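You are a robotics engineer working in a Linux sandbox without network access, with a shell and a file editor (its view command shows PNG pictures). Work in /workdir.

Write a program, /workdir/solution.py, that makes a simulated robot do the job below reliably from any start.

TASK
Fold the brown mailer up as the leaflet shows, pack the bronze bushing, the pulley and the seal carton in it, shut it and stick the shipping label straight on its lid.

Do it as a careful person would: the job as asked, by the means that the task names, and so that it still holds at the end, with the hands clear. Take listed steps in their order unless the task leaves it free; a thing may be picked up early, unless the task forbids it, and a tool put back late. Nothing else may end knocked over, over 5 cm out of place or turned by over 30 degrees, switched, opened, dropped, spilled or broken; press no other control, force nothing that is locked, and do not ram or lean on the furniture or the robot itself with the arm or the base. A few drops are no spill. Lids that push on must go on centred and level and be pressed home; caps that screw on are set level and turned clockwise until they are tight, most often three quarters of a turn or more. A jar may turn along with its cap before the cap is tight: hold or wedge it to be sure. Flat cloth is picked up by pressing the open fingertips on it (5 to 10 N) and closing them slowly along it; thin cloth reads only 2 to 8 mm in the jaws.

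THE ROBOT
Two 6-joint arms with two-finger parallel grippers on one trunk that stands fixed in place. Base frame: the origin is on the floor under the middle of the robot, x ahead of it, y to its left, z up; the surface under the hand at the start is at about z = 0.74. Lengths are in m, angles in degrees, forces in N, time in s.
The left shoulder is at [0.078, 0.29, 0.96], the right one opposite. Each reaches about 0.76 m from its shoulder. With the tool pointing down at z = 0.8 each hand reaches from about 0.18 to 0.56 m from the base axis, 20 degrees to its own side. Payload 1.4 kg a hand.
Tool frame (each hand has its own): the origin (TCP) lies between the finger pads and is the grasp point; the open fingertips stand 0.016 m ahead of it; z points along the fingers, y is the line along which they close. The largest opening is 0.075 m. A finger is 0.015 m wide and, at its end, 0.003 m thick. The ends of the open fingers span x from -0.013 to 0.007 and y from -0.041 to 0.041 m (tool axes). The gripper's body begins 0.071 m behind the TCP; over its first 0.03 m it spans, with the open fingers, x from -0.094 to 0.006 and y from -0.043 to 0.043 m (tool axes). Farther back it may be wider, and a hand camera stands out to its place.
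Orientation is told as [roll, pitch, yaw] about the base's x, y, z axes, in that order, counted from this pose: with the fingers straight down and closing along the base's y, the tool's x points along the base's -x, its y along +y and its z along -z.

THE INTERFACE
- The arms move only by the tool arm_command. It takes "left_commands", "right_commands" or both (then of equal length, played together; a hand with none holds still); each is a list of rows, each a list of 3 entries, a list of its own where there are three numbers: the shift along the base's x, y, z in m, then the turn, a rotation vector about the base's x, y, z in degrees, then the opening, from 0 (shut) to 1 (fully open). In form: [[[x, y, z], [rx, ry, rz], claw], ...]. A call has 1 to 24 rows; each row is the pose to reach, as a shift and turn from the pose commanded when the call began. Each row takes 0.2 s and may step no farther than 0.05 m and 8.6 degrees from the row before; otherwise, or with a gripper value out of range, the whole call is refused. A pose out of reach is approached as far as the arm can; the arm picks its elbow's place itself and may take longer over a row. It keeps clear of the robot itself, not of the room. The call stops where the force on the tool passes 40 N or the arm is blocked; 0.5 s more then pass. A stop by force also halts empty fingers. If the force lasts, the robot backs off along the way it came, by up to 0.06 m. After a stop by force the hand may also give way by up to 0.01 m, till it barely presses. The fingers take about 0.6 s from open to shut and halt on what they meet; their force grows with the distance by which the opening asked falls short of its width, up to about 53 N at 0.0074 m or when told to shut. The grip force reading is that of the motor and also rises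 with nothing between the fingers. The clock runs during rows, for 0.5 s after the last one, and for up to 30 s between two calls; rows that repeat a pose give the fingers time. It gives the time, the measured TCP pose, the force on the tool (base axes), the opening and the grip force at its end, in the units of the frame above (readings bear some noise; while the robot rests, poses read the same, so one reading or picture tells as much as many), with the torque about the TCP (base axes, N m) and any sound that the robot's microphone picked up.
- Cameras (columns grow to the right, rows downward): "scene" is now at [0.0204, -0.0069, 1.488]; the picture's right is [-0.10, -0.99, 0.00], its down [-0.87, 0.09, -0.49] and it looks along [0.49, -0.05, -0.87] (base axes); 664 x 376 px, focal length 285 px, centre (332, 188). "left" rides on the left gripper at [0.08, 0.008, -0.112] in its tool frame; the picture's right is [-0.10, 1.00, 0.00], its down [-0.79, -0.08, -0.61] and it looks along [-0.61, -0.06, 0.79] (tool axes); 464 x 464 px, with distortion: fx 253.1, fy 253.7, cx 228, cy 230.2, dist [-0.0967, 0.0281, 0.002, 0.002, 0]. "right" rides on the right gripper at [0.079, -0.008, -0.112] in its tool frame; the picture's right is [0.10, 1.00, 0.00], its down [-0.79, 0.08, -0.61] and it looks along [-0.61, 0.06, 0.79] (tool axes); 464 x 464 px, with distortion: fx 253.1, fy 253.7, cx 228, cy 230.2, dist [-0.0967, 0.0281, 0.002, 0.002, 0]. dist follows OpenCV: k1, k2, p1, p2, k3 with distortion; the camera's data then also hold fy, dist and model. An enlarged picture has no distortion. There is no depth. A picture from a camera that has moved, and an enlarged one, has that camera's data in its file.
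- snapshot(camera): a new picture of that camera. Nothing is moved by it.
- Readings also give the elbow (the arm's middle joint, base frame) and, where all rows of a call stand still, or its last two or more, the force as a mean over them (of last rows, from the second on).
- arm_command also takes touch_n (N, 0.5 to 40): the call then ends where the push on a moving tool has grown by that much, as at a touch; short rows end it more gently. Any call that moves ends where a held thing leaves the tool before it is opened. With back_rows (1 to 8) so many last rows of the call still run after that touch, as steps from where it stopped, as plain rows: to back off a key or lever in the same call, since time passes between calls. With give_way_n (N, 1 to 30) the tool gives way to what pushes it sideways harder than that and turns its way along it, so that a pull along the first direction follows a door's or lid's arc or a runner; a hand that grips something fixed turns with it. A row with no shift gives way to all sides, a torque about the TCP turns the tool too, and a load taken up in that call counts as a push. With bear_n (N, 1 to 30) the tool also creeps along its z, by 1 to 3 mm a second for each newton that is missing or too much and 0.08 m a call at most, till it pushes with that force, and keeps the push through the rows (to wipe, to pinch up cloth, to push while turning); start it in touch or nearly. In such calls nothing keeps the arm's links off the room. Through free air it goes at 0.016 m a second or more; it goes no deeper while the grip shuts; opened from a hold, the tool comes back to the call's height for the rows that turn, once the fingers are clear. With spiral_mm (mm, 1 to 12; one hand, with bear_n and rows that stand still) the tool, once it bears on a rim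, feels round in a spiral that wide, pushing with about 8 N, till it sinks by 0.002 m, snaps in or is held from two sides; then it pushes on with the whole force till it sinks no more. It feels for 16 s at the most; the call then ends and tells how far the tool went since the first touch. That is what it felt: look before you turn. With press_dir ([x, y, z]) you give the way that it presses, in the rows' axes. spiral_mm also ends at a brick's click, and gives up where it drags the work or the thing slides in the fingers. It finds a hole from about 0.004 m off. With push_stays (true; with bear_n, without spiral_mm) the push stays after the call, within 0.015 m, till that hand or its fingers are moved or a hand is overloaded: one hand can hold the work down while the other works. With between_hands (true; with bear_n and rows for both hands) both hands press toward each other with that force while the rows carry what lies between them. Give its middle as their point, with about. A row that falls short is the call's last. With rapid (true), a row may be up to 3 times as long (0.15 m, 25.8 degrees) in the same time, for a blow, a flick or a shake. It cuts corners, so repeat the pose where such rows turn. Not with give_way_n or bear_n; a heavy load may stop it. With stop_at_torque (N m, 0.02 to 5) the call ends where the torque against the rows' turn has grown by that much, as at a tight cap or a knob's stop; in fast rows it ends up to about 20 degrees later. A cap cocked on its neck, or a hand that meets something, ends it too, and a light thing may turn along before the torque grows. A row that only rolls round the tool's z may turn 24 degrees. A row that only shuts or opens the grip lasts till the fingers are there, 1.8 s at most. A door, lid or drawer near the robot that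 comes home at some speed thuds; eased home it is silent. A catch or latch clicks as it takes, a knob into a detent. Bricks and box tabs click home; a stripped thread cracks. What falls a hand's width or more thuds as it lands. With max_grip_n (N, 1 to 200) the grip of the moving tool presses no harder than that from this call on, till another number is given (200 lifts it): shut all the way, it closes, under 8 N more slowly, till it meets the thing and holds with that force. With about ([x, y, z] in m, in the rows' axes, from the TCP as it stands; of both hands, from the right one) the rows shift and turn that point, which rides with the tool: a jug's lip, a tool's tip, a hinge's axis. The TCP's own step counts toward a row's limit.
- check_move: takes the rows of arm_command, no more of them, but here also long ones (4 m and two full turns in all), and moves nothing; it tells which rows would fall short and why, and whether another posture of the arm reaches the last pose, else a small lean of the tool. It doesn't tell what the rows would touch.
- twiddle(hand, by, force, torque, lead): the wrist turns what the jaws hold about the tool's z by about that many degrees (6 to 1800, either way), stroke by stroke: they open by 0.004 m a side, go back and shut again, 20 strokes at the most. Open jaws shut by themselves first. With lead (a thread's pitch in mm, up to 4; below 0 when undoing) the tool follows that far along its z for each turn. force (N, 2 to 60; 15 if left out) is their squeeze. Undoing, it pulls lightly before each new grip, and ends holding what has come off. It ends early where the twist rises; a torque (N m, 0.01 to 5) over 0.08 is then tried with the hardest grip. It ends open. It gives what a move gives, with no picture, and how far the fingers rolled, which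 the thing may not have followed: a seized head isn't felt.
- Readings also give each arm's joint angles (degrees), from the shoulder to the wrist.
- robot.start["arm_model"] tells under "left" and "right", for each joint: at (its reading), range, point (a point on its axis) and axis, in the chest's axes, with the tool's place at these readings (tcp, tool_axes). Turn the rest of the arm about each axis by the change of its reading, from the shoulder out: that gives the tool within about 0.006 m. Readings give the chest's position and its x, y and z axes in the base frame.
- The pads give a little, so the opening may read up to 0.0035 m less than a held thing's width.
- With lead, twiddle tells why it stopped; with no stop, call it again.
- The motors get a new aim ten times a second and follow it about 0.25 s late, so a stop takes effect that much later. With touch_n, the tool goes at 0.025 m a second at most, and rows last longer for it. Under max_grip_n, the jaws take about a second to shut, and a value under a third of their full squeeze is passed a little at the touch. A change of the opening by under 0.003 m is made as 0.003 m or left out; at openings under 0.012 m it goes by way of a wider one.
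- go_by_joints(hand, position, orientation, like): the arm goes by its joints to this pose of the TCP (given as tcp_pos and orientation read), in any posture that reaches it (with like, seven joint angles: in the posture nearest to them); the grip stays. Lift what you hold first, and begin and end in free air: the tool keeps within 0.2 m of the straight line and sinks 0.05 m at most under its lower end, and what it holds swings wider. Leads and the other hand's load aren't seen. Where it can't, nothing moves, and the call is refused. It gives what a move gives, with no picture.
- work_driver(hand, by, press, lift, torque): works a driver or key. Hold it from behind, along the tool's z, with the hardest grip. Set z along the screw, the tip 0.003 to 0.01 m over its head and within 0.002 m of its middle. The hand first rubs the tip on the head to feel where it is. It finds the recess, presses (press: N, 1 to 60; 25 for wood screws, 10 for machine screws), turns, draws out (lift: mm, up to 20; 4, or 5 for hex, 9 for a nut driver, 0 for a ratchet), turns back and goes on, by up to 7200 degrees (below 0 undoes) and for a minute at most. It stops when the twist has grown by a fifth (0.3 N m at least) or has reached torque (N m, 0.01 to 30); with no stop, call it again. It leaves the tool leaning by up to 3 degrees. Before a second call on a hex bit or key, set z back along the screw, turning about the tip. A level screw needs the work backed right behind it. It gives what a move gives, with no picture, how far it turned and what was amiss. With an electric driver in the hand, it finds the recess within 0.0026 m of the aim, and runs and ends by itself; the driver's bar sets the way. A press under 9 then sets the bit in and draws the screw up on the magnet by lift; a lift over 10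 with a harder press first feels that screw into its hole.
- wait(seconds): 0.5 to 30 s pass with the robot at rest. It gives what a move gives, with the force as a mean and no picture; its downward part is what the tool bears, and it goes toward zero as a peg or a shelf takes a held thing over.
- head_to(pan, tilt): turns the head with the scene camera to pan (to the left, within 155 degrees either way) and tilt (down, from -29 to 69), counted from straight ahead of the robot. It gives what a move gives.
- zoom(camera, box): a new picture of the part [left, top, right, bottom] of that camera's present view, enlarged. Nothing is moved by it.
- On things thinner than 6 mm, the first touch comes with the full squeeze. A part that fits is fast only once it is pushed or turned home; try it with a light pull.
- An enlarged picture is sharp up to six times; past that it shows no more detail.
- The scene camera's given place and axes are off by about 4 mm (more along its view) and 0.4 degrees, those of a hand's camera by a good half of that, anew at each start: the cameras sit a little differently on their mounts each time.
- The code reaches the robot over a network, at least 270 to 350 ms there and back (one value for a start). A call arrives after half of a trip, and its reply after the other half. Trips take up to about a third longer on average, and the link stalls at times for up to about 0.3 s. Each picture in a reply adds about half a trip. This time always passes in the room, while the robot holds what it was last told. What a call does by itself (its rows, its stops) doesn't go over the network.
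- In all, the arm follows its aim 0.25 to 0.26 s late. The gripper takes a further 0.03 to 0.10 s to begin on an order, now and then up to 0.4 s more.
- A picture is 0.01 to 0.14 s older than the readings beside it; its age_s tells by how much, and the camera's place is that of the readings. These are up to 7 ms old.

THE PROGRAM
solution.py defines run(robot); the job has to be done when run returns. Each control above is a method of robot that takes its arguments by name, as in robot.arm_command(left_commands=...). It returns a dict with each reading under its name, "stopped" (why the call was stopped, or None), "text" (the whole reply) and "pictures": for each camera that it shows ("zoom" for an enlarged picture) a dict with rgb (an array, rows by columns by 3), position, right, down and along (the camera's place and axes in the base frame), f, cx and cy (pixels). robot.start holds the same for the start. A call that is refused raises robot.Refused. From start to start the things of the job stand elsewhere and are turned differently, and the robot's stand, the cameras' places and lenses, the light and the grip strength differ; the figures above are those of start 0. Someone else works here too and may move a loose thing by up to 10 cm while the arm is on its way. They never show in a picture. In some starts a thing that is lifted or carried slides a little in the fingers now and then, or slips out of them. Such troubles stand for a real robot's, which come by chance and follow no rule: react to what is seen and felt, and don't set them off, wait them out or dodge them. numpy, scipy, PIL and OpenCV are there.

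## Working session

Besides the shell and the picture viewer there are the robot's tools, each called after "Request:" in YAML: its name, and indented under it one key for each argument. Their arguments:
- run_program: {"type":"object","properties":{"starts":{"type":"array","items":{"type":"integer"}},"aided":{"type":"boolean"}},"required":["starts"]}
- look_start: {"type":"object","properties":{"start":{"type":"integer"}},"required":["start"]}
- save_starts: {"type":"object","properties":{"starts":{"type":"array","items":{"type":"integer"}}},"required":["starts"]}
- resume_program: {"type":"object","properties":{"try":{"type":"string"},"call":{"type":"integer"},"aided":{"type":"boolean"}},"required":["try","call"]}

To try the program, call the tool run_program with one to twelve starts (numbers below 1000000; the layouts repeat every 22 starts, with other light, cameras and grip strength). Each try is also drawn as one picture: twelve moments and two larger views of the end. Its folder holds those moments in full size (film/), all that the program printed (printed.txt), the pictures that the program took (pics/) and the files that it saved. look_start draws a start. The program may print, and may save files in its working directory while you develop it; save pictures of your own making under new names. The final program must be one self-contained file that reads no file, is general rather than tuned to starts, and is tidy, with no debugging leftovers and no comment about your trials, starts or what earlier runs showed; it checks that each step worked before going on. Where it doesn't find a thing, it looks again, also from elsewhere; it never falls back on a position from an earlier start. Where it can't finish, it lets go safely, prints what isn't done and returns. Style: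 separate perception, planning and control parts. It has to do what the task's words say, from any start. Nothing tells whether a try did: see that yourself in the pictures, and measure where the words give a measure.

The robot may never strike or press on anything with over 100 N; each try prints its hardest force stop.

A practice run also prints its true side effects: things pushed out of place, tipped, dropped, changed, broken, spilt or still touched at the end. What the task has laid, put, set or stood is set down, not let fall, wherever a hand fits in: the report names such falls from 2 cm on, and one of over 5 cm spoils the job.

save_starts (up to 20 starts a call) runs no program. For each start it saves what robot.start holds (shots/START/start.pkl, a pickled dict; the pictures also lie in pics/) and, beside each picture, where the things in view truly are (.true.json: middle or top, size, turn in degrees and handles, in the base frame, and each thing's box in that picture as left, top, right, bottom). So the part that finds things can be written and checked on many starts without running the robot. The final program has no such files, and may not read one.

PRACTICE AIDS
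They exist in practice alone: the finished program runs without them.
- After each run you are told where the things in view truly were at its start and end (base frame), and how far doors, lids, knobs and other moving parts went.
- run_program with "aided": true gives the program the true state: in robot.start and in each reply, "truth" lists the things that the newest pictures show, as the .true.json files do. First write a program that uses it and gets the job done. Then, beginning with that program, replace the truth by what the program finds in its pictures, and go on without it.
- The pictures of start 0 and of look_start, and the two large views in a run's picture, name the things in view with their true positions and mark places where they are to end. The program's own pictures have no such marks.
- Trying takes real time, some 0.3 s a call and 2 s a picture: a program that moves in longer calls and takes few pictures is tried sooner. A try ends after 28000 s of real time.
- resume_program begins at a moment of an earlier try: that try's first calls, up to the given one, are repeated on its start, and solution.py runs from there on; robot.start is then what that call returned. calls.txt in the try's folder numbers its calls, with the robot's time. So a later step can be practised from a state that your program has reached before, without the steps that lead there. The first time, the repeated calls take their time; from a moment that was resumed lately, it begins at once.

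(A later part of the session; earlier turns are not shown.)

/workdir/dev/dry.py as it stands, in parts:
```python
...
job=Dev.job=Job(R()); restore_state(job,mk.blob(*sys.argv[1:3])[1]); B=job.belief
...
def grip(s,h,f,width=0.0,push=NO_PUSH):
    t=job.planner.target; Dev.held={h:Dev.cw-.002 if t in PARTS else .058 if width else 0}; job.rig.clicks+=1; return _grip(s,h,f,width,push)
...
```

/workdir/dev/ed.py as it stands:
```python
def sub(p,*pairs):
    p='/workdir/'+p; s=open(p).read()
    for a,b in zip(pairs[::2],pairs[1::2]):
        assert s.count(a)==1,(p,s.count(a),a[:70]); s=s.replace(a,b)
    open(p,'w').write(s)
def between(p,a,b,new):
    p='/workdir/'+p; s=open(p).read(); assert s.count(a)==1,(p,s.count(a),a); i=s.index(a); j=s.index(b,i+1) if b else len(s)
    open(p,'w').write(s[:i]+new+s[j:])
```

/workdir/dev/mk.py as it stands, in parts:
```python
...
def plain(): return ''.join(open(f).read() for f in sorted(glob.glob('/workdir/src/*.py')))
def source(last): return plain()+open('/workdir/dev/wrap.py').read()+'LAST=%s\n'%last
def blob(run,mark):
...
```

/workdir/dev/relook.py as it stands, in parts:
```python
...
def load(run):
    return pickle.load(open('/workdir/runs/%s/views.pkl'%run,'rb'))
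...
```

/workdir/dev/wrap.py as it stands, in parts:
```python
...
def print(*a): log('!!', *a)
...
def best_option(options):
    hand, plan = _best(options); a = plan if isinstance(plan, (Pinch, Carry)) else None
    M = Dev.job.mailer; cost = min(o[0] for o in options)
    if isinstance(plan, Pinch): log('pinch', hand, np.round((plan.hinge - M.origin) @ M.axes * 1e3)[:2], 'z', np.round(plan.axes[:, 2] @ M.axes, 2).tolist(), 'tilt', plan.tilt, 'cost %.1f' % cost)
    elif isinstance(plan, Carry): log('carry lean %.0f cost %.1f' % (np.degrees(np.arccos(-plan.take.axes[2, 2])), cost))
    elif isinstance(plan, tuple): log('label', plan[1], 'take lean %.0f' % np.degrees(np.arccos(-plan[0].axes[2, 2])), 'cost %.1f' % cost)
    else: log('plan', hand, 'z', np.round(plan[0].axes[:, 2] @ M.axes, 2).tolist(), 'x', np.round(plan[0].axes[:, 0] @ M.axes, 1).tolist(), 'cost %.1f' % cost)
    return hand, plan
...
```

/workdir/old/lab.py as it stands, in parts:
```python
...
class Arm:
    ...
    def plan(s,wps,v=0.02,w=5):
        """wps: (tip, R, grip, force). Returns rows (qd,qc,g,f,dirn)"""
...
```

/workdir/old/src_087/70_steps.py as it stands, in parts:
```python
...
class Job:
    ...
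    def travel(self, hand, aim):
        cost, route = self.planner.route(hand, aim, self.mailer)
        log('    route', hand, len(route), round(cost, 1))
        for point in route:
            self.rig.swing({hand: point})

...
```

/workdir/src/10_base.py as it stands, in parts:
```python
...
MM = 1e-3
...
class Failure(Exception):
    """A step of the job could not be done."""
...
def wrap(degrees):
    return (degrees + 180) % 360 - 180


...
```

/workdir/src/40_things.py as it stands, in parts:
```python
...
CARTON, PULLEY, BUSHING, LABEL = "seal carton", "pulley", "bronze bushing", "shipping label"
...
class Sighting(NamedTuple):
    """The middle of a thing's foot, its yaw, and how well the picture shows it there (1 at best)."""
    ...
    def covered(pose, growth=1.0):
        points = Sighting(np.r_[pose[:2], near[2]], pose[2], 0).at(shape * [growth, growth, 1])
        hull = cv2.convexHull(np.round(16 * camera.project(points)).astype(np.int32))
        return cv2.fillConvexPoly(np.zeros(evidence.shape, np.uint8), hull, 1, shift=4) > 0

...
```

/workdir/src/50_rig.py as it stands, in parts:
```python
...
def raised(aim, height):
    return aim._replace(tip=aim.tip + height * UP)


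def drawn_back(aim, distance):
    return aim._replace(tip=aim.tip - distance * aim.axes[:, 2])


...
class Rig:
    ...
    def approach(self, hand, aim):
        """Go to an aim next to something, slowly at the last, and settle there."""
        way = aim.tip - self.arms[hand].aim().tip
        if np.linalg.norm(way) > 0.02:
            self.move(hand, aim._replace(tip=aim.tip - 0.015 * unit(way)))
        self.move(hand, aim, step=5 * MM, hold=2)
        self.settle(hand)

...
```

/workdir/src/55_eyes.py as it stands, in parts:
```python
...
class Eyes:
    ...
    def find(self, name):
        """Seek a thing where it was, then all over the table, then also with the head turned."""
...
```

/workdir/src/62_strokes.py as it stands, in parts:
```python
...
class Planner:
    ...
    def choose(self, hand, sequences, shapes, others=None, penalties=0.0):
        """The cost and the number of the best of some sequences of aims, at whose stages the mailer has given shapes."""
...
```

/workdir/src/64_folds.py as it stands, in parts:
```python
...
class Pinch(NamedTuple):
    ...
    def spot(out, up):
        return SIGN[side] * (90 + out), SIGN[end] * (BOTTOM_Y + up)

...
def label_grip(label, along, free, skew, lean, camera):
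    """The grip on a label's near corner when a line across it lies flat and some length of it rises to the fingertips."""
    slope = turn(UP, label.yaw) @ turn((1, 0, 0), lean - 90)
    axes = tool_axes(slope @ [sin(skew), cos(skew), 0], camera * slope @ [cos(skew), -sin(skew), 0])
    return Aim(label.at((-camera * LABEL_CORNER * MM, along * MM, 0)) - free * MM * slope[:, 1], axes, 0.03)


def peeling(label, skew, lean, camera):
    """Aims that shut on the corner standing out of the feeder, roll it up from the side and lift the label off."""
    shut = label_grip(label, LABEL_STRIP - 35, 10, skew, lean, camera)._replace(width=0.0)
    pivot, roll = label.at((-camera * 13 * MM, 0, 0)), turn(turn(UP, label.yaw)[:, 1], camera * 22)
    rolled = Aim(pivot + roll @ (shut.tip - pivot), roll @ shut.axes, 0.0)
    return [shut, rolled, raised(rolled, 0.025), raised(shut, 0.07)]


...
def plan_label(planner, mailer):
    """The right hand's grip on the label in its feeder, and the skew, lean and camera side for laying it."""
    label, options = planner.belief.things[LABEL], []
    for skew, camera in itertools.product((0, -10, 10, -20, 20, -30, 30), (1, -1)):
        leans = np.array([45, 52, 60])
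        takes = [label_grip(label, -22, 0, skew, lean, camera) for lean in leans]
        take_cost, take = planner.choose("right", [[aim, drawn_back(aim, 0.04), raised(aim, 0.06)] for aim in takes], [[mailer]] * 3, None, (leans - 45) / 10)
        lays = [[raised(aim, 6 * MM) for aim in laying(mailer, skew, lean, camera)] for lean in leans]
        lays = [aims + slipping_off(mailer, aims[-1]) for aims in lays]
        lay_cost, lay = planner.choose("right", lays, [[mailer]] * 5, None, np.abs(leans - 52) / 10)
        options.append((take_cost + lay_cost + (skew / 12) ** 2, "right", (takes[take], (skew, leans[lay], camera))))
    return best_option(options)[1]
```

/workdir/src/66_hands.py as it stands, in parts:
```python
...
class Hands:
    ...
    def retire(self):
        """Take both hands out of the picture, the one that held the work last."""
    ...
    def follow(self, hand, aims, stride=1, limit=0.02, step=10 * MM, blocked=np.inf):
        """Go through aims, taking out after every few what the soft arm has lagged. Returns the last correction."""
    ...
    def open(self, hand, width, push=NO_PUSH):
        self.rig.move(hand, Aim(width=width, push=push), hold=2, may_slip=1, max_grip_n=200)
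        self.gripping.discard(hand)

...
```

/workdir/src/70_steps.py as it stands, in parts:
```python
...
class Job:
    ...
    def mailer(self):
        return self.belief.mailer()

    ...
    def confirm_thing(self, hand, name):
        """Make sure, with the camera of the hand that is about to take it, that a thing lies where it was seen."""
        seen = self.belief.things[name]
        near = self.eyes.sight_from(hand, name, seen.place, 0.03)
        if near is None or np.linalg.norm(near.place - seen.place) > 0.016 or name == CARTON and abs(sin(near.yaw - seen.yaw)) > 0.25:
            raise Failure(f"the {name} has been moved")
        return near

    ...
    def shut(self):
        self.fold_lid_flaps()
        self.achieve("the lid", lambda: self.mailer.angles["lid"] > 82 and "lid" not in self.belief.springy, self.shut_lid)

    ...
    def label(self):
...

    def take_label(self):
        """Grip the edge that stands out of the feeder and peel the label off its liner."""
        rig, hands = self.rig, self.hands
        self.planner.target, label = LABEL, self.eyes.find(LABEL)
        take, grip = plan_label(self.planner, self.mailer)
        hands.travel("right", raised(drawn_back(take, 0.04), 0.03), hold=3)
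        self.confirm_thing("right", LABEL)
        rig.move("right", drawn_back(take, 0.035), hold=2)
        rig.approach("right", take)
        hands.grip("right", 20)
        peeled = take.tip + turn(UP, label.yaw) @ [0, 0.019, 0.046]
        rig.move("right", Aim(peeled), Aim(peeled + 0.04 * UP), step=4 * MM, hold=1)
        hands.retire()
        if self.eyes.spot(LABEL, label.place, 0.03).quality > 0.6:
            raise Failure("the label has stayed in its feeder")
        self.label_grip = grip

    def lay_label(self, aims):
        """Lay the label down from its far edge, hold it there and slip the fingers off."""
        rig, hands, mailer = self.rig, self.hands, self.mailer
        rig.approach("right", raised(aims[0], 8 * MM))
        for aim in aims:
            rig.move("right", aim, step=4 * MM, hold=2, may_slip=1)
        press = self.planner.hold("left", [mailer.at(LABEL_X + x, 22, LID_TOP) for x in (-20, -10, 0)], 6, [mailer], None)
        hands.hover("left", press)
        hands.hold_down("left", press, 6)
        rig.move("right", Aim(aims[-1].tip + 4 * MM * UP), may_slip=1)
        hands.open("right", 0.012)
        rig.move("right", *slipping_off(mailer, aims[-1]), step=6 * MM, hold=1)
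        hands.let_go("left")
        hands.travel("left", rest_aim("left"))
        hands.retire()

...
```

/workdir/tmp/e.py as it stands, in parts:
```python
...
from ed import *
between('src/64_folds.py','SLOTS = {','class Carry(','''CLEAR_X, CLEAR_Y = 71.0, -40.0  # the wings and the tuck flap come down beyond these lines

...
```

```bash
cd /workdir && cat src/40_things.py; grep -n "label" runs/105_start5/log.txt runs/105_start16/log.txt runs/103_start5/log.txt | head; grep -n "def spot" -A32 src/55_eyes.py
```

```text
def rings(*layers):
    return MM * np.array([(radius * cos(a), radius * sin(a), z) for radius, z in layers for a in range(0, 360, 20)])


def block(x, y, z):
    return MM * np.array([(a * x, b * y, c * z) for a in (-0.5, 0.5) for b in (-0.5, 0.5) for c in (0, 1)])


CARTON, PULLEY, BUSHING, LABEL = "seal carton", "pulley", "bronze bushing", "shipping label"
PARTS = (CARTON, PULLEY, BUSHING)
SHAPES = {
    CARTON: block(50, 40, 17),
    PULLEY: rings((21, 0), (21, 17)),
    BUSHING: rings((19.5, 0), (19.5, 3), (15, 18)),
    LABEL: block(76, 70, 0),
}
FEEDER_TOP = TABLE_Z + 0.075
FEEDER_MIDDLE = np.array([0.0, 0.048, 0.0])  # from the middle of the label that it offers


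class Sighting(NamedTuple):
    """The middle of a thing's foot, its yaw, and how well the picture shows it there (1 at best)."""
    place: np.ndarray
    yaw: float
    quality: float

    def at(self, offset):
        return self.place + np.array(offset) @ turn(UP, self.yaw).T


def thing_evidence(name, view, colours, scale):
    """A picture that is 1 where the colour is that of a thing and -1 where it is not."""
    warmth, light = view.warmth - colours.warmth, view.light - colours.light
    neutral = np.minimum((-0.2 - warmth) / 0.06, (warmth + 0.65) / 0.1)
    if name == BUSHING:
        margin = (warmth + 1.5 * (view.yellow - colours.yellow) - 0.25) / 0.15
    elif name == CARTON:
        margin = (-0.6 - warmth) / 0.15
    elif name == PULLEY:
        margin = np.minimum(neutral, np.clip((light + 1.0) / 0.4, -0.2, 1))
    else:
        side = 2 * int(4 * MM * scale) + 1
        margin = cv2.morphologyEx(np.minimum(neutral, (light + 0.3) / 0.15), cv2.MORPH_CLOSE, np.ones((side, side)))
    return np.clip(margin, -1, 1).astype(np.float32)


def top_view(image, camera, xs, ys, height):
    """A picture's values over a level grid, 0 where it has none."""
    grid = np.stack(np.meshgrid(xs, ys, [height], indexing="ij"), -1)[:, :, 0]
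    pixels = camera.project(grid)
    return (read(image, pixels) * camera.shows(pixels, 1)).astype(np.float32)


def find_thing(name, belief, view, near, reach):
    """The best sighting of a thing within some reach of a place."""
    camera, shape = belief.camera(view)[0], SHAPES[name]
    evidence = thing_evidence(name, view, belief.colours[view.name], camera.scale_at(near))
    cell, inner, outer = 2.5 * MM, 0.8 * shape[:, 1].max(), np.linalg.norm(shape[:, :2], axis=1).max()
    steps = np.arange(-int(1.6 * outer / cell), int(1.6 * outer / cell) + 1) * cell
    radii = np.hypot(*np.meshgrid(steps, steps))
    disc, ring = radii < inner, (radii > 1.25 * outer) & (radii < 1.6 * outer)
    steps = np.arange(-reach - 2 * outer, reach + 2 * outer, cell)
    top = top_view(evidence, camera, near[0] + steps, near[1] + steps, near[2] + shape[:, 2].mean())
    scores = cv2.filter2D(top, -1, disc / disc.sum() - ring / ring.sum())
    scores[np.hypot(*np.meshgrid(steps, steps)) > reach] = -2
    start = near[:2] + steps[list(np.unravel_index(scores.argmax(), scores.shape))]

    def covered(pose, growth=1.0):
        points = Sighting(np.r_[pose[:2], near[2]], pose[2], 0).at(shape * [growth, growth, 1])
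        hull = cv2.convexHull(np.round(16 * camera.project(points)).astype(np.int32))
        return cv2.fillConvexPoly(np.zeros(evidence.shape, np.uint8), hull, 1, shift=4) > 0

    pose = max((np.r_[start, yaw] for yaw in range(-90, 90, 15)), key=lambda pose: evidence[covered(pose)].sum())
    best = evidence[covered(pose)].sum()
    for size in (4, 2, 1, 2, 0.5, 1, 0.5):
        for move in size * np.vstack([np.diag([MM, MM, 1.5]), -np.diag([MM, MM, 1.5])]):
            while (score := evidence[covered(pose + move)].sum()) > best:
                pose, best = pose + move, score
    around = evidence[covered(pose, 1.6) & ~covered(pose, 1.2)]
    quality = best / max(covered(pose).sum(), 1) - np.maximum(around, 0).sum() / max(len(around), 1)
    return Sighting(np.r_[pose[:2], near[2]], pose[2], float(quality))


def facing_feeder(label, belief, view):
    """The sighting of the label on its feeder, turned so that its Y points into the feeder's dark body."""
    camera = belief.camera(view)[0]

    def warmth_behind(option):
        return read(view.warmth, camera.project(option.at([(x, 0.085, 0) for x in (-0.03, 0, 0.03)]))).mean()

    return min((label, label._replace(yaw=wrap(label.yaw + 180))), key=warmth_behind)


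class Table:
    """Where the table's top is free: from its front edge to what stands at its back."""

    XS, YS = np.arange(0.15, 0.95, 0.005), np.arange(-0.7, 0.7, 0.005)

    def __init__(self, belief, view):
        camera, colours = belief.camera(view)[0], belief.colours[view.name]
        warm, bright = view.warmth > colours.warmth - 0.24, view.light > colours.light - 0.28
        wood, paper, bare = (
            top_view(mask.astype(np.float32), camera, self.XS, self.YS, TABLE_Z) > 0.5
            for mask in (warm, bright & ~warm, warm & ~bright)
        )
        self.front = self.XS[np.argmax(wood[:, np.abs(self.YS) < 0.45].mean(1) > 0.75)] + 0.01
        leaflet = (paper[:, np.abs(self.YS) < 0.4].sum(1) > 30) & (self.XS > self.front + 0.3)
        self.back = self.XS[np.argmax(leaflet)] if leaflet.any() else self.front + 0.45
        self.bare = cv2.blur(bare.astype(np.float32), (17, 17))

    def is_bare(self, place):
        return self.bare[np.searchsorted(self.XS, place[0]), np.searchsorted(self.YS, place[1])] > 0.9
runs/105_start5/log.txt:2:#41 spot shipping label p15 (384,-268,-94) q0.99 true (375,-267,815,-94) tilt 0
runs/105_start5/log.txt:8:#49 spot shipping label p23 (387,-268,176) q0.87 true (375,-267,815,-94) tilt 0
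runs/105_start16/log.txt:2:#42 spot shipping label p15 (603,-303,-93) q1.00 true (607,-302,815,-93) tilt 0
runs/105_start16/log.txt:8:#50 spot shipping label p23 (605,-304,174) q0.88 true (607,-302,815,-93) tilt 0
runs/103_start5/log.txt:2:#41 spot shipping label p15 (386,-266,176) q0.87 true (375,-267,815,-94) tilt 0
runs/103_start5/log.txt:8:#49 spot shipping label p23 (384,-267,-94) q0.99 true (375,-267,815,-94) tilt 0
runs/103_start5/log.txt:9:#55 p24 at tip [24 -22 0] F [0 -2 -1] w30.0 label [375 -267 815] -94.0 0 [0.815, 0.816] feeder ('[423 -270 777]', -94.0, 0)
runs/103_start5/log.txt:10:#58 p25 shut tip [25 -20 10] F [0 -7 4] w0.4 label [377 -267 824] -94.0 0 [0.815, 0.832] feeder ('[423 -270 777]', -94.0, 0)
runs/103_start5/log.txt:11:#60 p26 peel 5 tip [24 -20 11] F [0 -7 7] w0.6 label [377 -267 824] -94.0 0 [0.815, 0.833] feeder ('[423 -270 777]', -94.0, 0)
runs/103_start5/log.txt:12:#62 p27 peel 10 tip [25 -20 12] F [0 -7 6] w0.8 label [377 -267 825] -94.0 0 [0.815, 0.835] feeder ('[423 -270 777]', -94.0, 0)
107:    def spot(self, name, near, reach=0.05):
108-        """A close look at a thing that should be near a place."""
109-        view = self.view_of(near[None], reach + 0.06)
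110-        sighting = find_thing(name, self.belief, view, near, reach)
111-        return facing_feeder(sighting, self.belief, view) if name == LABEL and near[2] > FEEDER_TOP - MM else sighting
112-
113-    def find(self, name):
114-        """Seek a thing where it was, then all over the table, then also with the head turned."""
115-        belief = self.belief
116-        height, side = (FEEDER_TOP, -1) if name == LABEL else (TABLE_Z, 1)
117-
118-        def guesses():
119-            if name in belief.things:
120-                yield belief.things[name].place, 0.4
121-            for pan in (0, 25 * side):
122-                if pan:
123-                    self.survey(pan)
124-                for y in (0.35 * side, 0.0, -0.35 * side):
125-                    zone = np.array([(belief.table.front + belief.table.back) / 2, y, height])
126-                    yield find_thing(name, belief, self.view_of(zone[None], 0.26), zone, 0.34).place, 0.6
127-
128-        pose = self.overview
129-        sighting = next((found for near, least in guesses() if (found := self.spot(name, near)).quality > least), None)
130-        if self.overview is not pose:
131-            self.survey()
132-        if sighting is None:
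133-            raise Failure(f"the {name} was not found")
134-        belief.things[name] = sighting
135-        return sighting
136-
137-    def sight_from(self, hand, name, near, reach):
138-        """A thing as a hand's camera sees it, or None."""
139-        sighting = find_thing(name, self.belief, self.rig.view(hand), near, reach)
```

```bash
cd /workdir && python3 - <<'E'
import sys; sys.path.insert(0,'dev')
from ed import *
between('src/40_things.py','''    pose = max((np.r_[start, yaw] for yaw in range(-90, 90, 15))''','''    around = evidence[covered(pose, 1.6)''','''    def refined(pose):
        best = evidence[covered(pose)].sum()
        for size in (4, 2, 1, 2, 0.5, 1, 0.5):
            for move in size * np.vstack([np.diag([MM, MM, 1.5]), -np.diag([MM, MM, 1.5])]):
                while (score := evidence[covered(pose + move)].sum()) > best:
                    pose, best = pose + move, score
        return best, pose

    rough = max((np.r_[start, yaw] for yaw in range(-90, 90, 15)), key=lambda pose: evidence[covered(pose)].sum())
    best, pose = max(refined(rough), refined(rough + [0, 0, 90]), key=lambda fit: fit[0])
''')
E
sed -n 72,88p src/40_things.py; cat src/66_hands.py; grep -n "def confirm_thing" -A22 src/70_steps.py; grep -n "def achieve" -A28 src/70_steps.py
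```

```text
        hull = cv2.convexHull(np.round(16 * camera.project(points)).astype(np.int32))
        return cv2.fillConvexPoly(np.zeros(evidence.shape, np.uint8), hull, 1, shift=4) > 0

    def refined(pose):
        best = evidence[covered(pose)].sum()
        for size in (4, 2, 1, 2, 0.5, 1, 0.5):
            for move in size * np.vstack([np.diag([MM, MM, 1.5]), -np.diag([MM, MM, 1.5])]):
                while (score := evidence[covered(pose + move)].sum()) > best:
                    pose, best = pose + move, score
        return best, pose

    rough = max((np.r_[start, yaw] for yaw in range(-90, 90, 15)), key=lambda pose: evidence[covered(pose)].sum())
    best, pose = max(refined(rough), refined(rough + [0, 0, 90]), key=lambda fit: fit[0])
    around = evidence[covered(pose, 1.6) & ~covered(pose, 1.2)]
    quality = best / max(covered(pose).sum(), 1) - np.maximum(around, 0).sum() / max(len(around), 1)
    return Sighting(np.r_[pose[:2], near[2]], pose[2], float(quality))



# ======================================================================================
# Control: what the hands do
# ======================================================================================


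class Hands:
    def __init__(self, rig, planner):
        self.rig, self.planner, self.arms = rig, planner, rig.arms
        self.gripping = set()
        self.holder = None

    def travel(self, hand, aim, hold=0):
        self.rig.swing({hand: self.planner.route(hand, aim)}, hold)

    def retire(self):
        """Take both hands out of the picture, the one that held the work last."""
        for hand in sorted(HANDS, key=lambda hand: hand == self.holder):
            if np.linalg.norm(self.arms[hand].aim().tip - rest_aim(hand).tip) > 0.03:
                self.travel(hand, rest_aim(hand))
            if self.arms[hand].adrift:
                self.rig.resync(hand)
        self.holder = None

    def enter(self, hand, aims):
        """Travel to the first aim and go on through the others to the last, which is next to the card."""
        self.travel(hand, aims[0])
        if len(aims) > 2:
            self.rig.move(hand, *aims[1:-1])
        self.rig.approach(hand, aims[-1])

    def follow(self, hand, aims, stride=1, limit=0.02, step=10 * MM, blocked=np.inf):
        """Go through aims, taking out after every few what the soft arm has lagged. Returns the last correction."""
        offset = NO_PUSH
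        for start in range(0, len(aims), stride):
            part = aims[start:start + stride]
            self.rig.move(hand, *[aim._replace(tip=aim.tip + offset) for aim in part], step=step, hold=1, may_slip=3)
            lag = part[-1].tip - self.arms[hand].pose()[0]
            if np.linalg.norm(lag) > blocked:
                raise Failure(f"the {hand} hand is held up")
            offset = offset + 0.7 * lag
            offset = offset * min(1, limit / max(np.linalg.norm(offset), 1e-9))
        return offset

    def press_to(self, hand, aim, way):
        """Push on along a way till the fingertips have got as far as an aim."""
        beyond = 0.0
        for _ in range(4):
            lag = (aim.tip - self.arms[hand].pose()[0]) @ way
            if lag < 1.5 * MM or beyond > 0.02:
                return
            beyond += lag
            self.rig.move(hand, aim._replace(tip=aim.tip + beyond * way), step=4 * MM, hold=2)

    def retrace(self, hand, aims, away=None):
        """Go back through aims without pushing, then away, by default along the tool."""
        aims = [aim._replace(push=NO_PUSH) for aim in aims[::-1]]
        self.rig.move(hand, *aims, step=12 * MM, hold=1)
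        self.withdraw(hand, -0.06 * aims[-1].axes[:, 2] if away is None else away)

    def withdraw(self, hand, way, *first):
        """After some first aims, go as much of a way as the arm's reach allows."""
        aim = self.arms[hand].aim()
        shares = [share for share in (1, 0.8, 0.6, 0.4, 0.2) if self.arms[hand].joints_for(aim.tip + share * way, aim.axes) is not None]
        self.rig.move(hand, *first, Aim(aim.tip + max(shares, default=0) * way))

    def hover(self, hand, aim):
        self.travel(hand, clear_of(aim))

    def hold_down(self, hand, aim, force):
        self.holder = hand
        self.rig.move(hand, raised(aim, 7 * MM), hold=1)
        self.rig.move(hand, aim, Aim(push=-force * UP), step=4 * MM, hold=1)

    def relax(self, hand):
        """Stop pushing, and stay where the fingertips have got to."""
        self.rig.move(hand, Aim(self.arms[hand].pose()[0]), hold=2, may_slip=3)

    def ease(self, hand):
        """Take the sideways strain out of a hand that presses on something, so that it drags nothing as it leaves."""
        arm = self.arms[hand]
        aim = arm.aim()
        tip, axes = arm.pose()
        return [Aim(tip, axes, None, aim.push), Aim(tip, axes, None, aim.push), Aim(), Aim(tip + 8 * MM * UP)]

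    def let_go(self, hand):
        aim = self.arms[hand].aim()
        self.withdraw(hand, clear_of(aim).tip - aim.tip, *self.ease(hand))

    def grip(self, hand, force, width=0.0, push=NO_PUSH):
        """Shut the fingers with a force. Returns their opening."""
        self.gripping.add(hand)
        self.rig.move(hand, Aim(width=width, push=push), hold=8, max_grip_n=force)
        return self.arms[hand].width

    def open(self, hand, width, push=NO_PUSH):
        self.rig.move(hand, Aim(width=width, push=push), hold=2, may_slip=1, max_grip_n=200)
        self.gripping.discard(hand)

    def release(self, hand, width=0.04):
        """Stop pushing, open the fingers and draw them back."""
        self.relax(hand)
        self.open(hand, width)
        self.withdraw(hand, -0.06 * self.arms[hand].aim().axes[:, 2])

    def back_out(self, hand):
        """Get a hand clear of the work from wherever it has come to be."""
        aim = Aim(*self.arms[hand].pose())
        if aim.tip[2] < TABLE_Z + 0.2:
            for goal in (raised(drawn_back(aim, 0.06), 0.015), raised(aim, 0.05)):
                with contextlib.suppress(Failure):
                    self.rig.move(hand, aim, goal, hold=1)
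                    return

    def recover(self):
        """Let go and bring both arms to rest after a move has gone wrong."""
        order = sorted(HANDS, key=lambda hand: hand == self.holder)
        for hand in order:
            if hand in self.gripping:
                with contextlib.suppress(Failure):
                    self.open(hand, min(self.arms[hand].width + 0.015, JAW_SPAN))
            self.back_out(hand)
        for hand in order:
            for _ in range(3):
                try:
                    self.travel(hand, rest_aim(hand), hold=2)
                    self.rig.resync(hand)
                    break
                except Failure:
                    self.back_out(hand)
59:    def confirm_thing(self, hand, name):
60-        """Make sure, with the camera of the hand that is about to take it, that a thing lies where it was seen."""
61-        seen = self.belief.things[name]
62-        near = self.eyes.sight_from(hand, name, seen.place, 0.03)
63-        if near is None or np.linalg.norm(near.place - seen.place) > 0.016 or name == CARTON and abs(sin(near.yaw - seen.yaw)) > 0.25:
64-            raise Failure(f"the {name} has been moved")
65-        return near
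66-
67-    # ---------------------------------------------------------------------- finding things
68-
69-    def get_bearings(self):
70-        self.rig.swing({hand: [rest_aim(hand)] for hand in HANDS})
71-        self.eyes.find_flat_blank()
72-        for hand in HANDS:
73-            self.calibrate(hand)
74-        self.belief.fix_calibration()
75-        for name in (LABEL, *PARTS):
76-            self.eyes.find(name)
77-        self.eyes.look()
78-
79-    def calibrate(self, hand):
80-        rig, colours = self.rig, []
81-        rig.swing({hand: [ready_aim(hand)]})
34:    def achieve(self, goal, done, action, *arguments, tries=3):
35-        """Repeat an action, with a look at the mailer after it, till its goal is met."""
36-        for _ in range(tries):
37-            if done():
38-                return
39-            try:
40-                action(*arguments)
41-                self.hands.retire()
42-            except Failure as trouble:
43-                print(f"Trouble with {goal}: {trouble}")
44-                self.hands.recover()
45-            self.planner.target = None
46-            self.eyes.look()
47-        if not done():
48-            raise Failure(f"{goal} did not come right")
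49-
50-    def fold(self, crease, least, action, *arguments):
51-        self.achieve(f"the {crease}", lambda: self.mailer.angles[crease] > least, action, *arguments)
52-
53-    def confirm(self, planned):
54-        """Make sure, with a hand about to touch it, that the mailer lies where the plan has it."""
55-        self.eyes.glance()
56-        if not Stand.of(planned).holds(self.mailer, 0.008, 4):
57-            raise Failure("the mailer has been moved")
58-
59-    def confirm_thing(self, hand, name):
60-        """Make sure, with the camera of the hand that is about to take it, that a thing lies where it was seen."""
61-        seen = self.belief.things[name]
62-        near = self.eyes.sight_from(hand, name, seen.place, 0.03)
```

```bash
cd /workdir && cat src/60_plans.py
```

```text
# ======================================================================================
# Planning: where the work is done
# ======================================================================================


def rest_aim(hand):
    """Out of the scene camera's way."""
    side = CHAINS[hand].side
    return Aim(np.array([0.26, 0.50 * side, 0.96]), turn(UP, 20 * side) @ DOWN, 0.0)


def ready_aim(hand, width=0.0):
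    return Aim(np.array([0.30, 0.32 * CHAINS[hand].side, 0.95]), DOWN, width)


def leaning(toward, lean, camera_side):
    """Axes of a tool whose wrist leans from the vertical toward a level direction."""
    level = unit([toward[0], toward[1], 0])
    return turn(np.cross(UP, level), lean) @ tool_axes(-UP, unit([camera_side[0], camera_side[1], 0]))


def room_to_body(balls):
    """How far balls keep from the plate on which the arms stand."""
    return np.maximum(balls[..., 0] - 0.18, balls[..., 2] - 0.895) - balls[..., 3]


def free_sweep(arm, start, end, other_balls, table):
    """Whether an arm keeps off the robot and off whatever may stand on the table between two postures."""
    for joints in np.linspace(start, end, 8):
        balls = arm.chain.balls(joints, 0.0)
        floor = TABLE_Z + np.where(balls[:, 1] < -0.04, 0.11, 0.05)
        if ((balls[:, 2] - balls[:, 3] < floor).any() or balls[:, 0].max() > table.back - 0.06
                or gap_between(balls, other_balls) < 0.05 or room_to_body(balls[:-12]).min() < 0.015):
            return False
    return True


def calibration_aims(arm, other_arm, mailer, table, count):
    """Poses from which a hand's camera sees the flat blank, with the joints set as differently as may be."""
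    random, options = np.random.default_rng(0), []
    other_balls = other_arm.chain.balls(other_arm.joints, other_arm.width)
    for _ in range(600):
        axes = leaning(random.normal(size=2), random.uniform(0, 55), random.normal(size=2))
        gaze = axes @ [-0.61, 0, 0.79]
        tip = mailer.at(0, 25, 0) - random.uniform(0.22, 0.36) * gaze + axes @ (FINGERTIP - HAND_CAMERA)
        joints = arm.joints_for(tip, axes) if gaze[2] < -0.6 and tip[2] > TABLE_Z + 0.06 else None
        if joints is not None and arm.chain.margin(joints) > 8 and free_sweep(arm, arm.joints, joints, other_balls, table):
            options.append((joints, Aim(tip, axes)))
    visited, aims = [arm.joints], []
    while options and len(aims) < count:
        novelty = [min(np.linalg.norm((joints - seen) * [1, 1, 1, 1, 1.5, 0.5]) for seen in visited) for joints, _ in options]
        joints, aim = options.pop(int(np.argmax(novelty)))
        if free_sweep(arm, visited[-1], joints, other_balls, table):
            visited.append(joints)
            aims.append(aim)
    return aims


class Stand(NamedTuple):
    """Where the mailer stands: the middle of its bottom, and its yaw."""
    x: float
    y: float
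    yaw: float

    def at(self, points):
        """The places of points given in the mailer's frame."""
        return np.array(points) @ turn(UP, self.yaw).T + [self.x, self.y, TABLE_Z]

    def holds(self, mailer, shift, degrees):
        return np.hypot(*(mailer.origin[:2] - self[:2])) < shift and abs(wrap(mailer.yaw - self.yaw)) < degrees

    @staticmethod
    def of(mailer):
        return Stand(*mailer.origin[:2], mailer.yaw)


def room_for_blank(stand, belief):
    """How far the flat blank would keep from the label feeder and from what stands at the back."""
    rim, label = stand.at(RIM_POINT[::3]), belief.things[LABEL]
    beside = np.abs((rim - label.at(FEEDER_MIDDLE)) @ turn(UP, label.yaw))[:, :2] - 0.06
    return min(np.where(beside.max(1) > 0, np.linalg.norm(np.maximum(beside, 0), axis=1), beside.max(1)).min(),
               belief.table.back - rim[:, 0].max() + 0.01)


def stand_for_walls(belief):
    """Turned so that one hand gets under the lid from the side while the other holds the bottom."""
    x = min(max(0.39, belief.table.front + 0.075), belief.table.back - 0.285)
    stands = [Stand(x, y, -60) for y in np.arange(0.05, 0.16, 0.01)]
    return max(stands, key=lambda stand: min(room_for_blank(stand, belief), 0.03))


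def stand_for_sides(belief):
    """Square to the robot, with room for the right hand between the mailer and the feeder."""
    return Stand(max(0.40, belief.table.front + 0.045), 0.135, -90)


def stand_for_lid(belief):
    """Within the reach of both hands from above."""
    return Stand(max(0.395, belief.table.front + 0.055), 0.03, -90)


TURNING_POINT = np.array([0.0, 0.035, 0.0])  # the middle of the flat blank's outline


def stands_along(corners, step=15.0):
    """Stands on the way through corners (x, y of the turning point, yaw), at most a step of yaw or 2 mm a degree apart."""
    poses = [corners[0]]
    for a, b in zip(corners, corners[1:]):
        count = int(np.ceil(max(abs(b[2] - a[2]), np.hypot(*(b - a)[:2]) / (2 * MM)) / step - 1e-6))
        poses += list(np.linspace(a, b, count + 1)[1:])
    return [Stand(*(pose[:2] - turn(UP, pose[2])[:2] @ TURNING_POINT), pose[2]) for pose in poses]


def drag_route(belief, goal):
    """The corners of a way along which the flat blank can be dragged and turned to a stand."""
    mailer = belief.mailer()
    start, end = Stand.of(mailer).at(TURNING_POINT)[:2], goal.at(TURNING_POINT)[:2]
    need = min(room_for_blank(Stand.of(mailer), belief), room_for_blank(goal, belief), 0.025) - 0.003
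    swing, routes = wrap(goal.yaw - mailer.yaw), []
    for yaw in (mailer.yaw + swing, mailer.yaw + swing - 360 * np.sign(swing)):
        first, last = np.r_[start, mailer.yaw], np.r_[end, yaw]
        routes.append([first, last])
        for pivot in [(end[0] + x, y) for x in (-0.04, -0.02, 0.0, 0.04) for y in np.arange(0.0, 0.24, 0.03)]:
            before, after = np.r_[pivot, mailer.yaw], np.r_[pivot, yaw]
            routes += [[first, before, last], [first, after, last], [first, before, after, last]]

    def cost(route):
        stands = stands_along(route)
        room = min(room_for_blank(stand, belief) for stand in stands)
        return len(stands) + 2 * len(route) + 2000 * max(need - room, 0)

    return min(routes, key=cost)


def work_zone(belief, route):
    """Places on the table that the mailer or the fingers will pass over."""
    blank = np.vstack([RIM_POINT[::3], 0.6 * RIM_POINT[::6]])
    walls, sides = stand_for_walls(belief), stand_for_sides(belief)
    return np.vstack([stand.at(blank) for stand in stands_along(route)] + [
        sides.at(blank[blank[:, 1] < 0.12]),
        walls.at([(-0.13, y, 0) for y in (0.1, 0.16, 0.22, 0.27)]),
        sides.at([(-0.27, y, 0) for y in (-0.04, 0.0, 0.04)]),
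    ])


def room_from(zone, place):
    return np.linalg.norm((zone - place)[:, :2], axis=1).min()


def parking_places(belief, zone, name):
    """Bare places outside the work zone where a part can wait, the best first."""
    others = np.array([sighting.place for key, sighting in belief.things.items() if key != name])

    def cost(place):
        reach = np.hypot(*(place - CHAINS["left"].base)[:2])
        return (max(0.065 - room_from(zone, place), 0) * 30 + max(0.08 - room_from(others, place), 0) * 40
                + max(abs(reach - 0.41) - 0.07, 0) * 6 - min(room_from(zone, place), 0.12))

    table = belief.table
    places = [np.array([x, y, TABLE_Z]) for x in np.arange(table.front + 0.05, table.back - 0.07, 0.015) for y in np.arange(0.25, 0.6, 0.015)]
    return sorted(filter(table.is_bare, places), key=cost)


def drag_paths(aims, shift, swing, force):
    """Aims with which two fingertips pressed on the card turn it about their middle and shift it."""
    middle = np.mean([aim.tip for aim in aims.values()], axis=0)
    shares = np.linspace(0, 1, max(3, int(abs(swing) / 10) + 2))
    paths = {}
    for hand, aim in aims.items():
        tips = np.array([middle + share * shift + turn(UP, share * swing) @ (aim.tip - middle) for share in shares])
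        drags = np.gradient(tips, axis=0)
        drags = 0.55 * force * drags / np.maximum(np.linalg.norm(drags, axis=1), 2 * MM)[:, None]
        paths[hand] = [
            Aim(tip, turn(UP, share * swing) @ aim.axes, 0.0, drag - force * UP)
            for share, tip, drag in zip(shares, tips, drags)
        ]
    return paths


def drag_grips(pivot, shift, swing):
    """Where and how the two fingertips are set on the flat blank for a drag."""
    across = turn(UP, -swing / 2) @ [0, 0.1, 0]
    aims = {"left": Aim(pivot + across, DOWN), "right": Aim(pivot - across, DOWN)}
    for hand, path in drag_paths(aims, shift, swing, 0.0).items():
        to_base = CHAINS[hand].base - np.array([aim.tip for aim in path])
        lean = np.interp(np.linalg.norm(to_base, axis=1).max(), [0.40, 0.62], [12, 42])
        aims[hand] = Aim(aims[hand].tip, turn(UP, -swing / 2) @ leaning(to_base.mean(0), lean, to_base.mean(0)), 0.0)
    return aims
```

```bash
cd /workdir && python3 - <<'E'
import sys; sys.path.insert(0,'dev')
from ed import *
sub('src/64_folds.py','''    """Aims that shut on the corner standing out of the feeder, roll it up from the side and lift the label off."""
''','''    """Aims that take the corner standing out of the feeder, shut on it, roll it up from the side and lift the label off."""
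    take = label_grip(label, -22, 0, skew, lean, camera)
''','''    return [shut, rolled, raised(rolled, 0.025), raised(shut, 0.07)]''','''    return [drawn_back(take, 0.035), take, shut, rolled, raised(rolled, 0.014), raised(rolled, 0.028), raised(shut, 0.07)]''',
'''    """The right hand's grip on the label in its feeder, and the skew, lean and camera side for laying it."""''','''    """The right hand's aims for peeling the label off its feeder, and the skew, lean and camera side for laying it."""''',
'''(0, -10, 10, -20, 20, -30, 30), (1, -1)''','''(0, -8, 8, -16, 16, -24, 24), (1, -1)''',
'''        takes = [label_grip(label, -22, 0, skew, lean, camera) for lean in leans]
        take_cost, take = planner.choose("right", [[aim, drawn_back(aim, 0.04), raised(aim, 0.06)] for aim in takes], [[mailer]] * 3, None, (leans - 45) / 10)
''','''        takes = [peeling(label, skew, lean, camera) for lean in leans]
        take_cost, take = planner.choose("right", takes, [[mailer]] * len(takes[0]), None, (leans - 45) / 10)
''')
between('src/70_steps.py','''    def take_label(self):''','''    def lay_label(self, aims):''','''    def take_label(self):
        """Grip a corner that stands out of the feeder and peel the label off its liner from the side."""
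        rig, hands = self.rig, self.hands
        self.planner.target, label = LABEL, self.eyes.find(LABEL)
        (before, take, shut, rolled, *lifts), grip = plan_label(self.planner, self.mailer)
        hands.travel("right", raised(before, 0.03), hold=3)
        self.confirm_thing("right", LABEL)
        rig.move("right", before, hold=2)
        rig.approach("right", take)
        rig.move("right", shut._replace(width=0.012), hold=1)
        hands.grip("right", 40)
        rig.move("right", rolled, spin=3, hold=2)
        hands.follow("right", lifts, step=6 * MM, blocked=0.012)
        hands.retire()
        if self.eyes.spot(LABEL, label.place, 0.03).quality > 0.6:
            raise Failure("the label has stayed in its feeder")
        self.label_grip = grip

''')
E
grep -n "def choose" -A26 src/62_strokes.py; cat dev/dry.py | head -70; cat dev/dd.sh
```

```text
134:    def choose(self, hand, sequences, shapes, others=None, penalties=0.0):
135-        """The cost and the number of the best of some sequences of aims, at whose stages the mailer has given shapes."""
136-        worst = np.zeros(len(sequences))
137-        for aims, mailers in zip(zip(*sequences), shapes):
138-            tips, axes, widths, _ = map(np.array, zip(*aims))
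139-            costs, joints = self.costs(hand, tips, axes, widths.max(), mailers, others)
140-            costs += [strain(CHAINS[hand], q, aim.push) if aim.push.any() and cost < 100 else 0 for aim, q, cost in zip(aims, joints, costs)]
141-            worst = np.maximum(worst, costs)
142-        return (worst + penalties).min(), int((worst + penalties).argmin())
143-
144-    def stroke(self, hand, phases, others=None):
145-        """The aims of the best way through the touches, phase by phase."""
146-        total, postures, history = np.zeros(1), None, []
147-        for touch in sum(phases, []):
148-            axes = ATTITUDES if touch.attitudes is None else touch.attitudes
149-            tips = tips_for(touch, axes)
150-            costs, joints = self.costs(hand, tips, axes, 0.0, touch.mailers, others)
151-            best = np.argsort(costs)[:min(500, (costs < 1000).sum())]
152-            if len(best) == 0:
153-                raise Failure(f"the {hand} hand finds no way to {np.round(touch.place, 3)}")
154-            steps = np.zeros((1, len(best))) if postures is None else cdist(postures, joints[best]) / DEG
155-            steps = (steps / 22) ** 2 + (np.maximum(steps - 28, 0) / 4) ** 2
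156-            ways = total[:, None] + steps
157-            total, postures = ways.min(0) + costs[best], joints[best]
158-            history.append((axes[best], ways.argmin(0), costs[best], tips[best], touch))
159-        aims, worst, index = [], 0.0, total.argmin()
160-        for axes, before, costs, tips, touch in history[::-1]:
"python3 dev/dry.py RUN MARK [LAST] [python] : runs the plans with an ideal robot and ideal card"
import sys,os; sys.path.insert(0,'/workdir/dev'); import mk,pickle,numpy as np
os.makedirs('/workdir/tmp/dry%d'%os.getpid(),exist_ok=True); os.chdir('/workdir/tmp/dry%d'%os.getpid())
exec(compile(mk.source(sys.argv[3] if len(sys.argv)>3 else 8),'solution.py','exec'))
def log(*a): builtins.print('  '*Dev.depth+' '.join(map(str,a)),flush=True)
Dev.tell=float(os.environ.get('TELL',8))
class R:
    start=pickle.load(open('/workdir/shots/5/start.pkl','rb')); Refused=KeyError
job=Dev.job=Job(R()); restore_state(job,mk.blob(*sys.argv[1:3])[1]); B=job.belief
def play(s,rows,hold=0,may_slip=0,**o):
    n=max(map(len,rows.values())); gap=1; mar=99; low=9; body=9
    for k in range(n):
        for h,r in rows.items(): a=s.arms[h]; a.row=r[min(k,len(r)-1)]; a.joints=a.row.wanted; a.width=max(a.row.width,getattr(Dev,'held',{}).get(h,0)); mar=min(mar,a.chain.margin(a.joints))
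        L={h:a.balls() for h,a in s.arms.items()}
        gap=min(gap,gap_between(*L.values())); low=min([low]+[(L[h][66:,2]-L[h][66:,3]).min()-TABLE_Z for h in rows]); body=min([body]+[room_to_body(s.arms[h].chain.balls(s.arms[h].row.command,s.arms[h].width)[:-12]).min() for h in rows])
    Dev.n+=1
    if gap<0.022 or mar<4 or low<0.008 or body<-0.006: log('!',[f.name for f in traceback.extract_stack()[-5:-1]],list(rows),'gap %.0f margin %.0f low %.0f body %.0f'%(gap*1e3,mar,low*1e3,body*1e3))
    return {}
Rig.play=play; Rig.settle=Rig.turn_head=Rig.wait=Rig.resync=lambda *a,**k:None
def look(s,**k): B.trust(B.mean[:22].copy(),.01,3,2); B.seen=B.mean[:22].copy()
def glance(s): B.seen[:6]=B.mean[:6]
Eyes.look,Eyes.glance=look,glance
Eyes.find=lambda s,n:B.things[n]; Eyes.sight_from=lambda s,h,n,*a:B.things[n]
Eyes.spot=lambda s,n,near,reach=.05:Sighting(near,job.mailer.yaw,float(reach>.04))
_grip=Hands.grip
def grip(s,h,f,width=0.0,push=NO_PUSH):
    t=job.planner.target; Dev.held={h:Dev.cw-.002 if t in PARTS else .058 if width else 0}; job.rig.clicks+=1; return _grip(s,h,f,width,push)
_pc=plan_carry
def plan_carry(*a):
    c=_pc(*a); Dev.cw=c.width; return c
_open=Hands.open
def open_(s,*a): Dev.held={}; _open(s,*a)
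Hands.grip,Hands.open=grip,open_
if len(sys.argv)>4: exec(sys.argv[4])
t=time.time()
for Dev.step,(name,step) in list(enumerate(job.steps()))[Dev.step:LAST+1]:
    log('#%d == %s (%.0f s)'%(Dev.n,name,time.time()-t)); step()
log('ok',Dev.n,'%.0f s'%(time.time()-t))
#!/bin/bash
# dev/dd.sh START [LAST] [python]: dry run from the end of the bearings
cd /workdir; d=$(ls -d runs/087_start$1 | tail -1); m=$(python3 -c "import pickle;print(list(pickle.load(open('$d/marks.pkl','rb')))[-1])")
OMP_NUM_THREADS=1 OPENBLAS_NUM_THREADS=1 timeout 560 python3 dev/dry.py $(basename $d) $m ${2:-8} "Dev.step=1;$3" > tmp/dry$1.txt 2>&1
```

```bash
cd /workdir && cat > tmp/lp.py <<'E'
import json,glob
for s in range(22):
    d=json.load(open('/workdir/shots/%d/pics/000_scene.true.json'%s)); T={t['name']:t for t in d}
    if LABEL not in T: print(s,'nolabel'); continue
    t=T[LABEL]; B.things[LABEL]=Sighting(np.array(t['centre']),t['yaw'],1.0); job.planner.target=LABEL
    x=max(.395,{1:.35,2:.35,10:.36,13:.35,14:.35,18:.35}.get(s,.25)+.055); B.mean[0]=x; B.mean[1]=.03
    print(s,t['centre'],t['yaw'],np.round(job.mailer.origin,3).tolist())
    try: plan_label(job.planner,job.mailer)
    except Failure as e: print('   ',e)
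sys.exit()
E
python3 - <<'E'
import sys; sys.path.insert(0,'/workdir/dev')
from ed import *
sub('/workdir/dev/wrap.py',"np.degrees(np.arccos(-plan[0].axes[2, 2])), 'cost %.1f' % cost)\n    else","np.degrees(np.arccos(-plan[0][0].axes[2, 2])), 'cost %.1f' % cost)\n    else")
E
timeout 500 python3 dev/dry.py 094_start8 749 8 "$(cat tmp/lp.py)" 2>&1 | paste - - | sed 's/np.int64//; s/!! //' | cut -c1-150
```

```text
Traceback (most recent call last):	  File "/workdir/dev/dry.py", line 34, in <module>
  File "<string>", line 3, in <module>	TypeError: string indices must be integers, not 'str'Traceback (most recent call last):
  File "<stdin>", line 3, in <module>
  File "/workdir/dev/ed.py", line 2, in sub
    p='/workdir/'+p; s=open(p).read()
                       ~~~~^^^
FileNotFoundError: [Errno 2] No such file or directory: '/workdir//workdir/dev/wrap.py'
```

```bash
cd /workdir && python3 - <<'E'
import sys; sys.path.insert(0,'/workdir/dev')
from ed import *
sub('dev/wrap.py',"np.degrees(np.arccos(-plan[0].axes[2, 2])), 'cost %.1f' % cost)\n    else","np.degrees(np.arccos(-plan[0][0].axes[2, 2])), 'cost %.1f' % cost)\n    else")
sub('tmp/lp.py',"for t in d}","for t in d['things']}")
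E
timeout 500 python3 dev/dry.py 094_start8 749 8 "$(cat tmp/lp.py)" 2>&1 | paste - - | sed 's/np.int64//; s/!! //' | cut -c1-150
```

```text
0 [0.402, -0.423, 0.815] -96.0 [0.395, 0.03, 0.74]	label (-8, (52), 1) take lean 46 cost 1.3
1 [0.575, -0.277, 0.815] -113.0 [0.405, 0.03, 0.74]	label (0, (52), 1) take lean 45 cost 0.4
2 [0.601, -0.25, 0.815] -85.0 [0.405, 0.03, 0.74]	label (0, (52), 1) take lean 45 cost 0.4
3 [0.408, -0.379, 0.815] -92.0 [0.395, 0.03, 0.74]	label (8, (52), 1) take lean 46 cost 1.6
4 [0.507, -0.196, 0.815] -69.0 [0.395, 0.03, 0.74]	label (0, (52), 1) take lean 45 cost 0.4
5 [0.375, -0.267, 0.815] -94.0 [0.395, 0.03, 0.74]	label (8, (52), 1) take lean 46 cost 0.9
6 [0.448, -0.389, 0.815] -59.0 [0.395, 0.03, 0.74]	cost right inf best_option<best_option
    the right hand has no room for its work	!! 7 [0.365, -0.341, 0.815] -98.0 [0.395, 0.03, 0.74]
label (16, (52), 1) take lean 47 cost 2.4	8 [0.414, -0.281, 0.815] -88.0 [0.395, 0.03, 0.74]
label (0, (52), 1) take lean 45 cost 0.4	9 [0.584, -0.354, 0.815] -116.0 [0.395, 0.03, 0.74]
label (0, (52), 1) take lean 45 cost 0.4	10 nolabel
11 [0.448, -0.339, 0.815] -124.0 [0.395, 0.03, 0.74]	label (0, (52), 1) take lean 45 cost 0.4
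12 [0.379, -0.43, 0.815] -58.0 [0.395, 0.03, 0.74]	cost right inf best_option<best_option
    the right hand has no room for its work	!! 13 [0.499, -0.423, 0.815] -94.0 [0.405, 0.03, 0.74]
label (0, (52), 1) take lean 45 cost 0.4	14 [0.513, -0.358, 0.815] -93.0 [0.405, 0.03, 0.74]
label (0, (52), 1) take lean 45 cost 0.4	15 [0.412, -0.253, 0.815] -114.0 [0.395, 0.03, 0.74]
label (0, (52), 1) take lean 45 cost 0.4	16 [0.607, -0.302, 0.815] -93.0 [0.395, 0.03, 0.74]
label (0, (52), 1) take lean 45 cost 0.4	17 [0.571, -0.268, 0.815] -58.0 [0.395, 0.03, 0.74]
label (8, (52), 1) take lean 46 cost 1.4	18 [0.589, -0.223, 0.815] -109.0 [0.405, 0.03, 0.74]
label (0, (52), 1) take lean 45 cost 0.4	19 [0.601, -0.137, 0.815] -124.0 [0.395, 0.03, 0.74]
label (-8, (52), 1) take lean 46 cost 0.8	20 [0.477, -0.384, 0.815] -94.0 [0.395, 0.03, 0.74]
label (0, (52), 1) take lean 45 cost 0.4	21 [0.389, -0.375, 0.815] -84.0 [0.395, 0.03, 0.74]
label (-8, (52), 1) take lean 46 cost 3.3	
```

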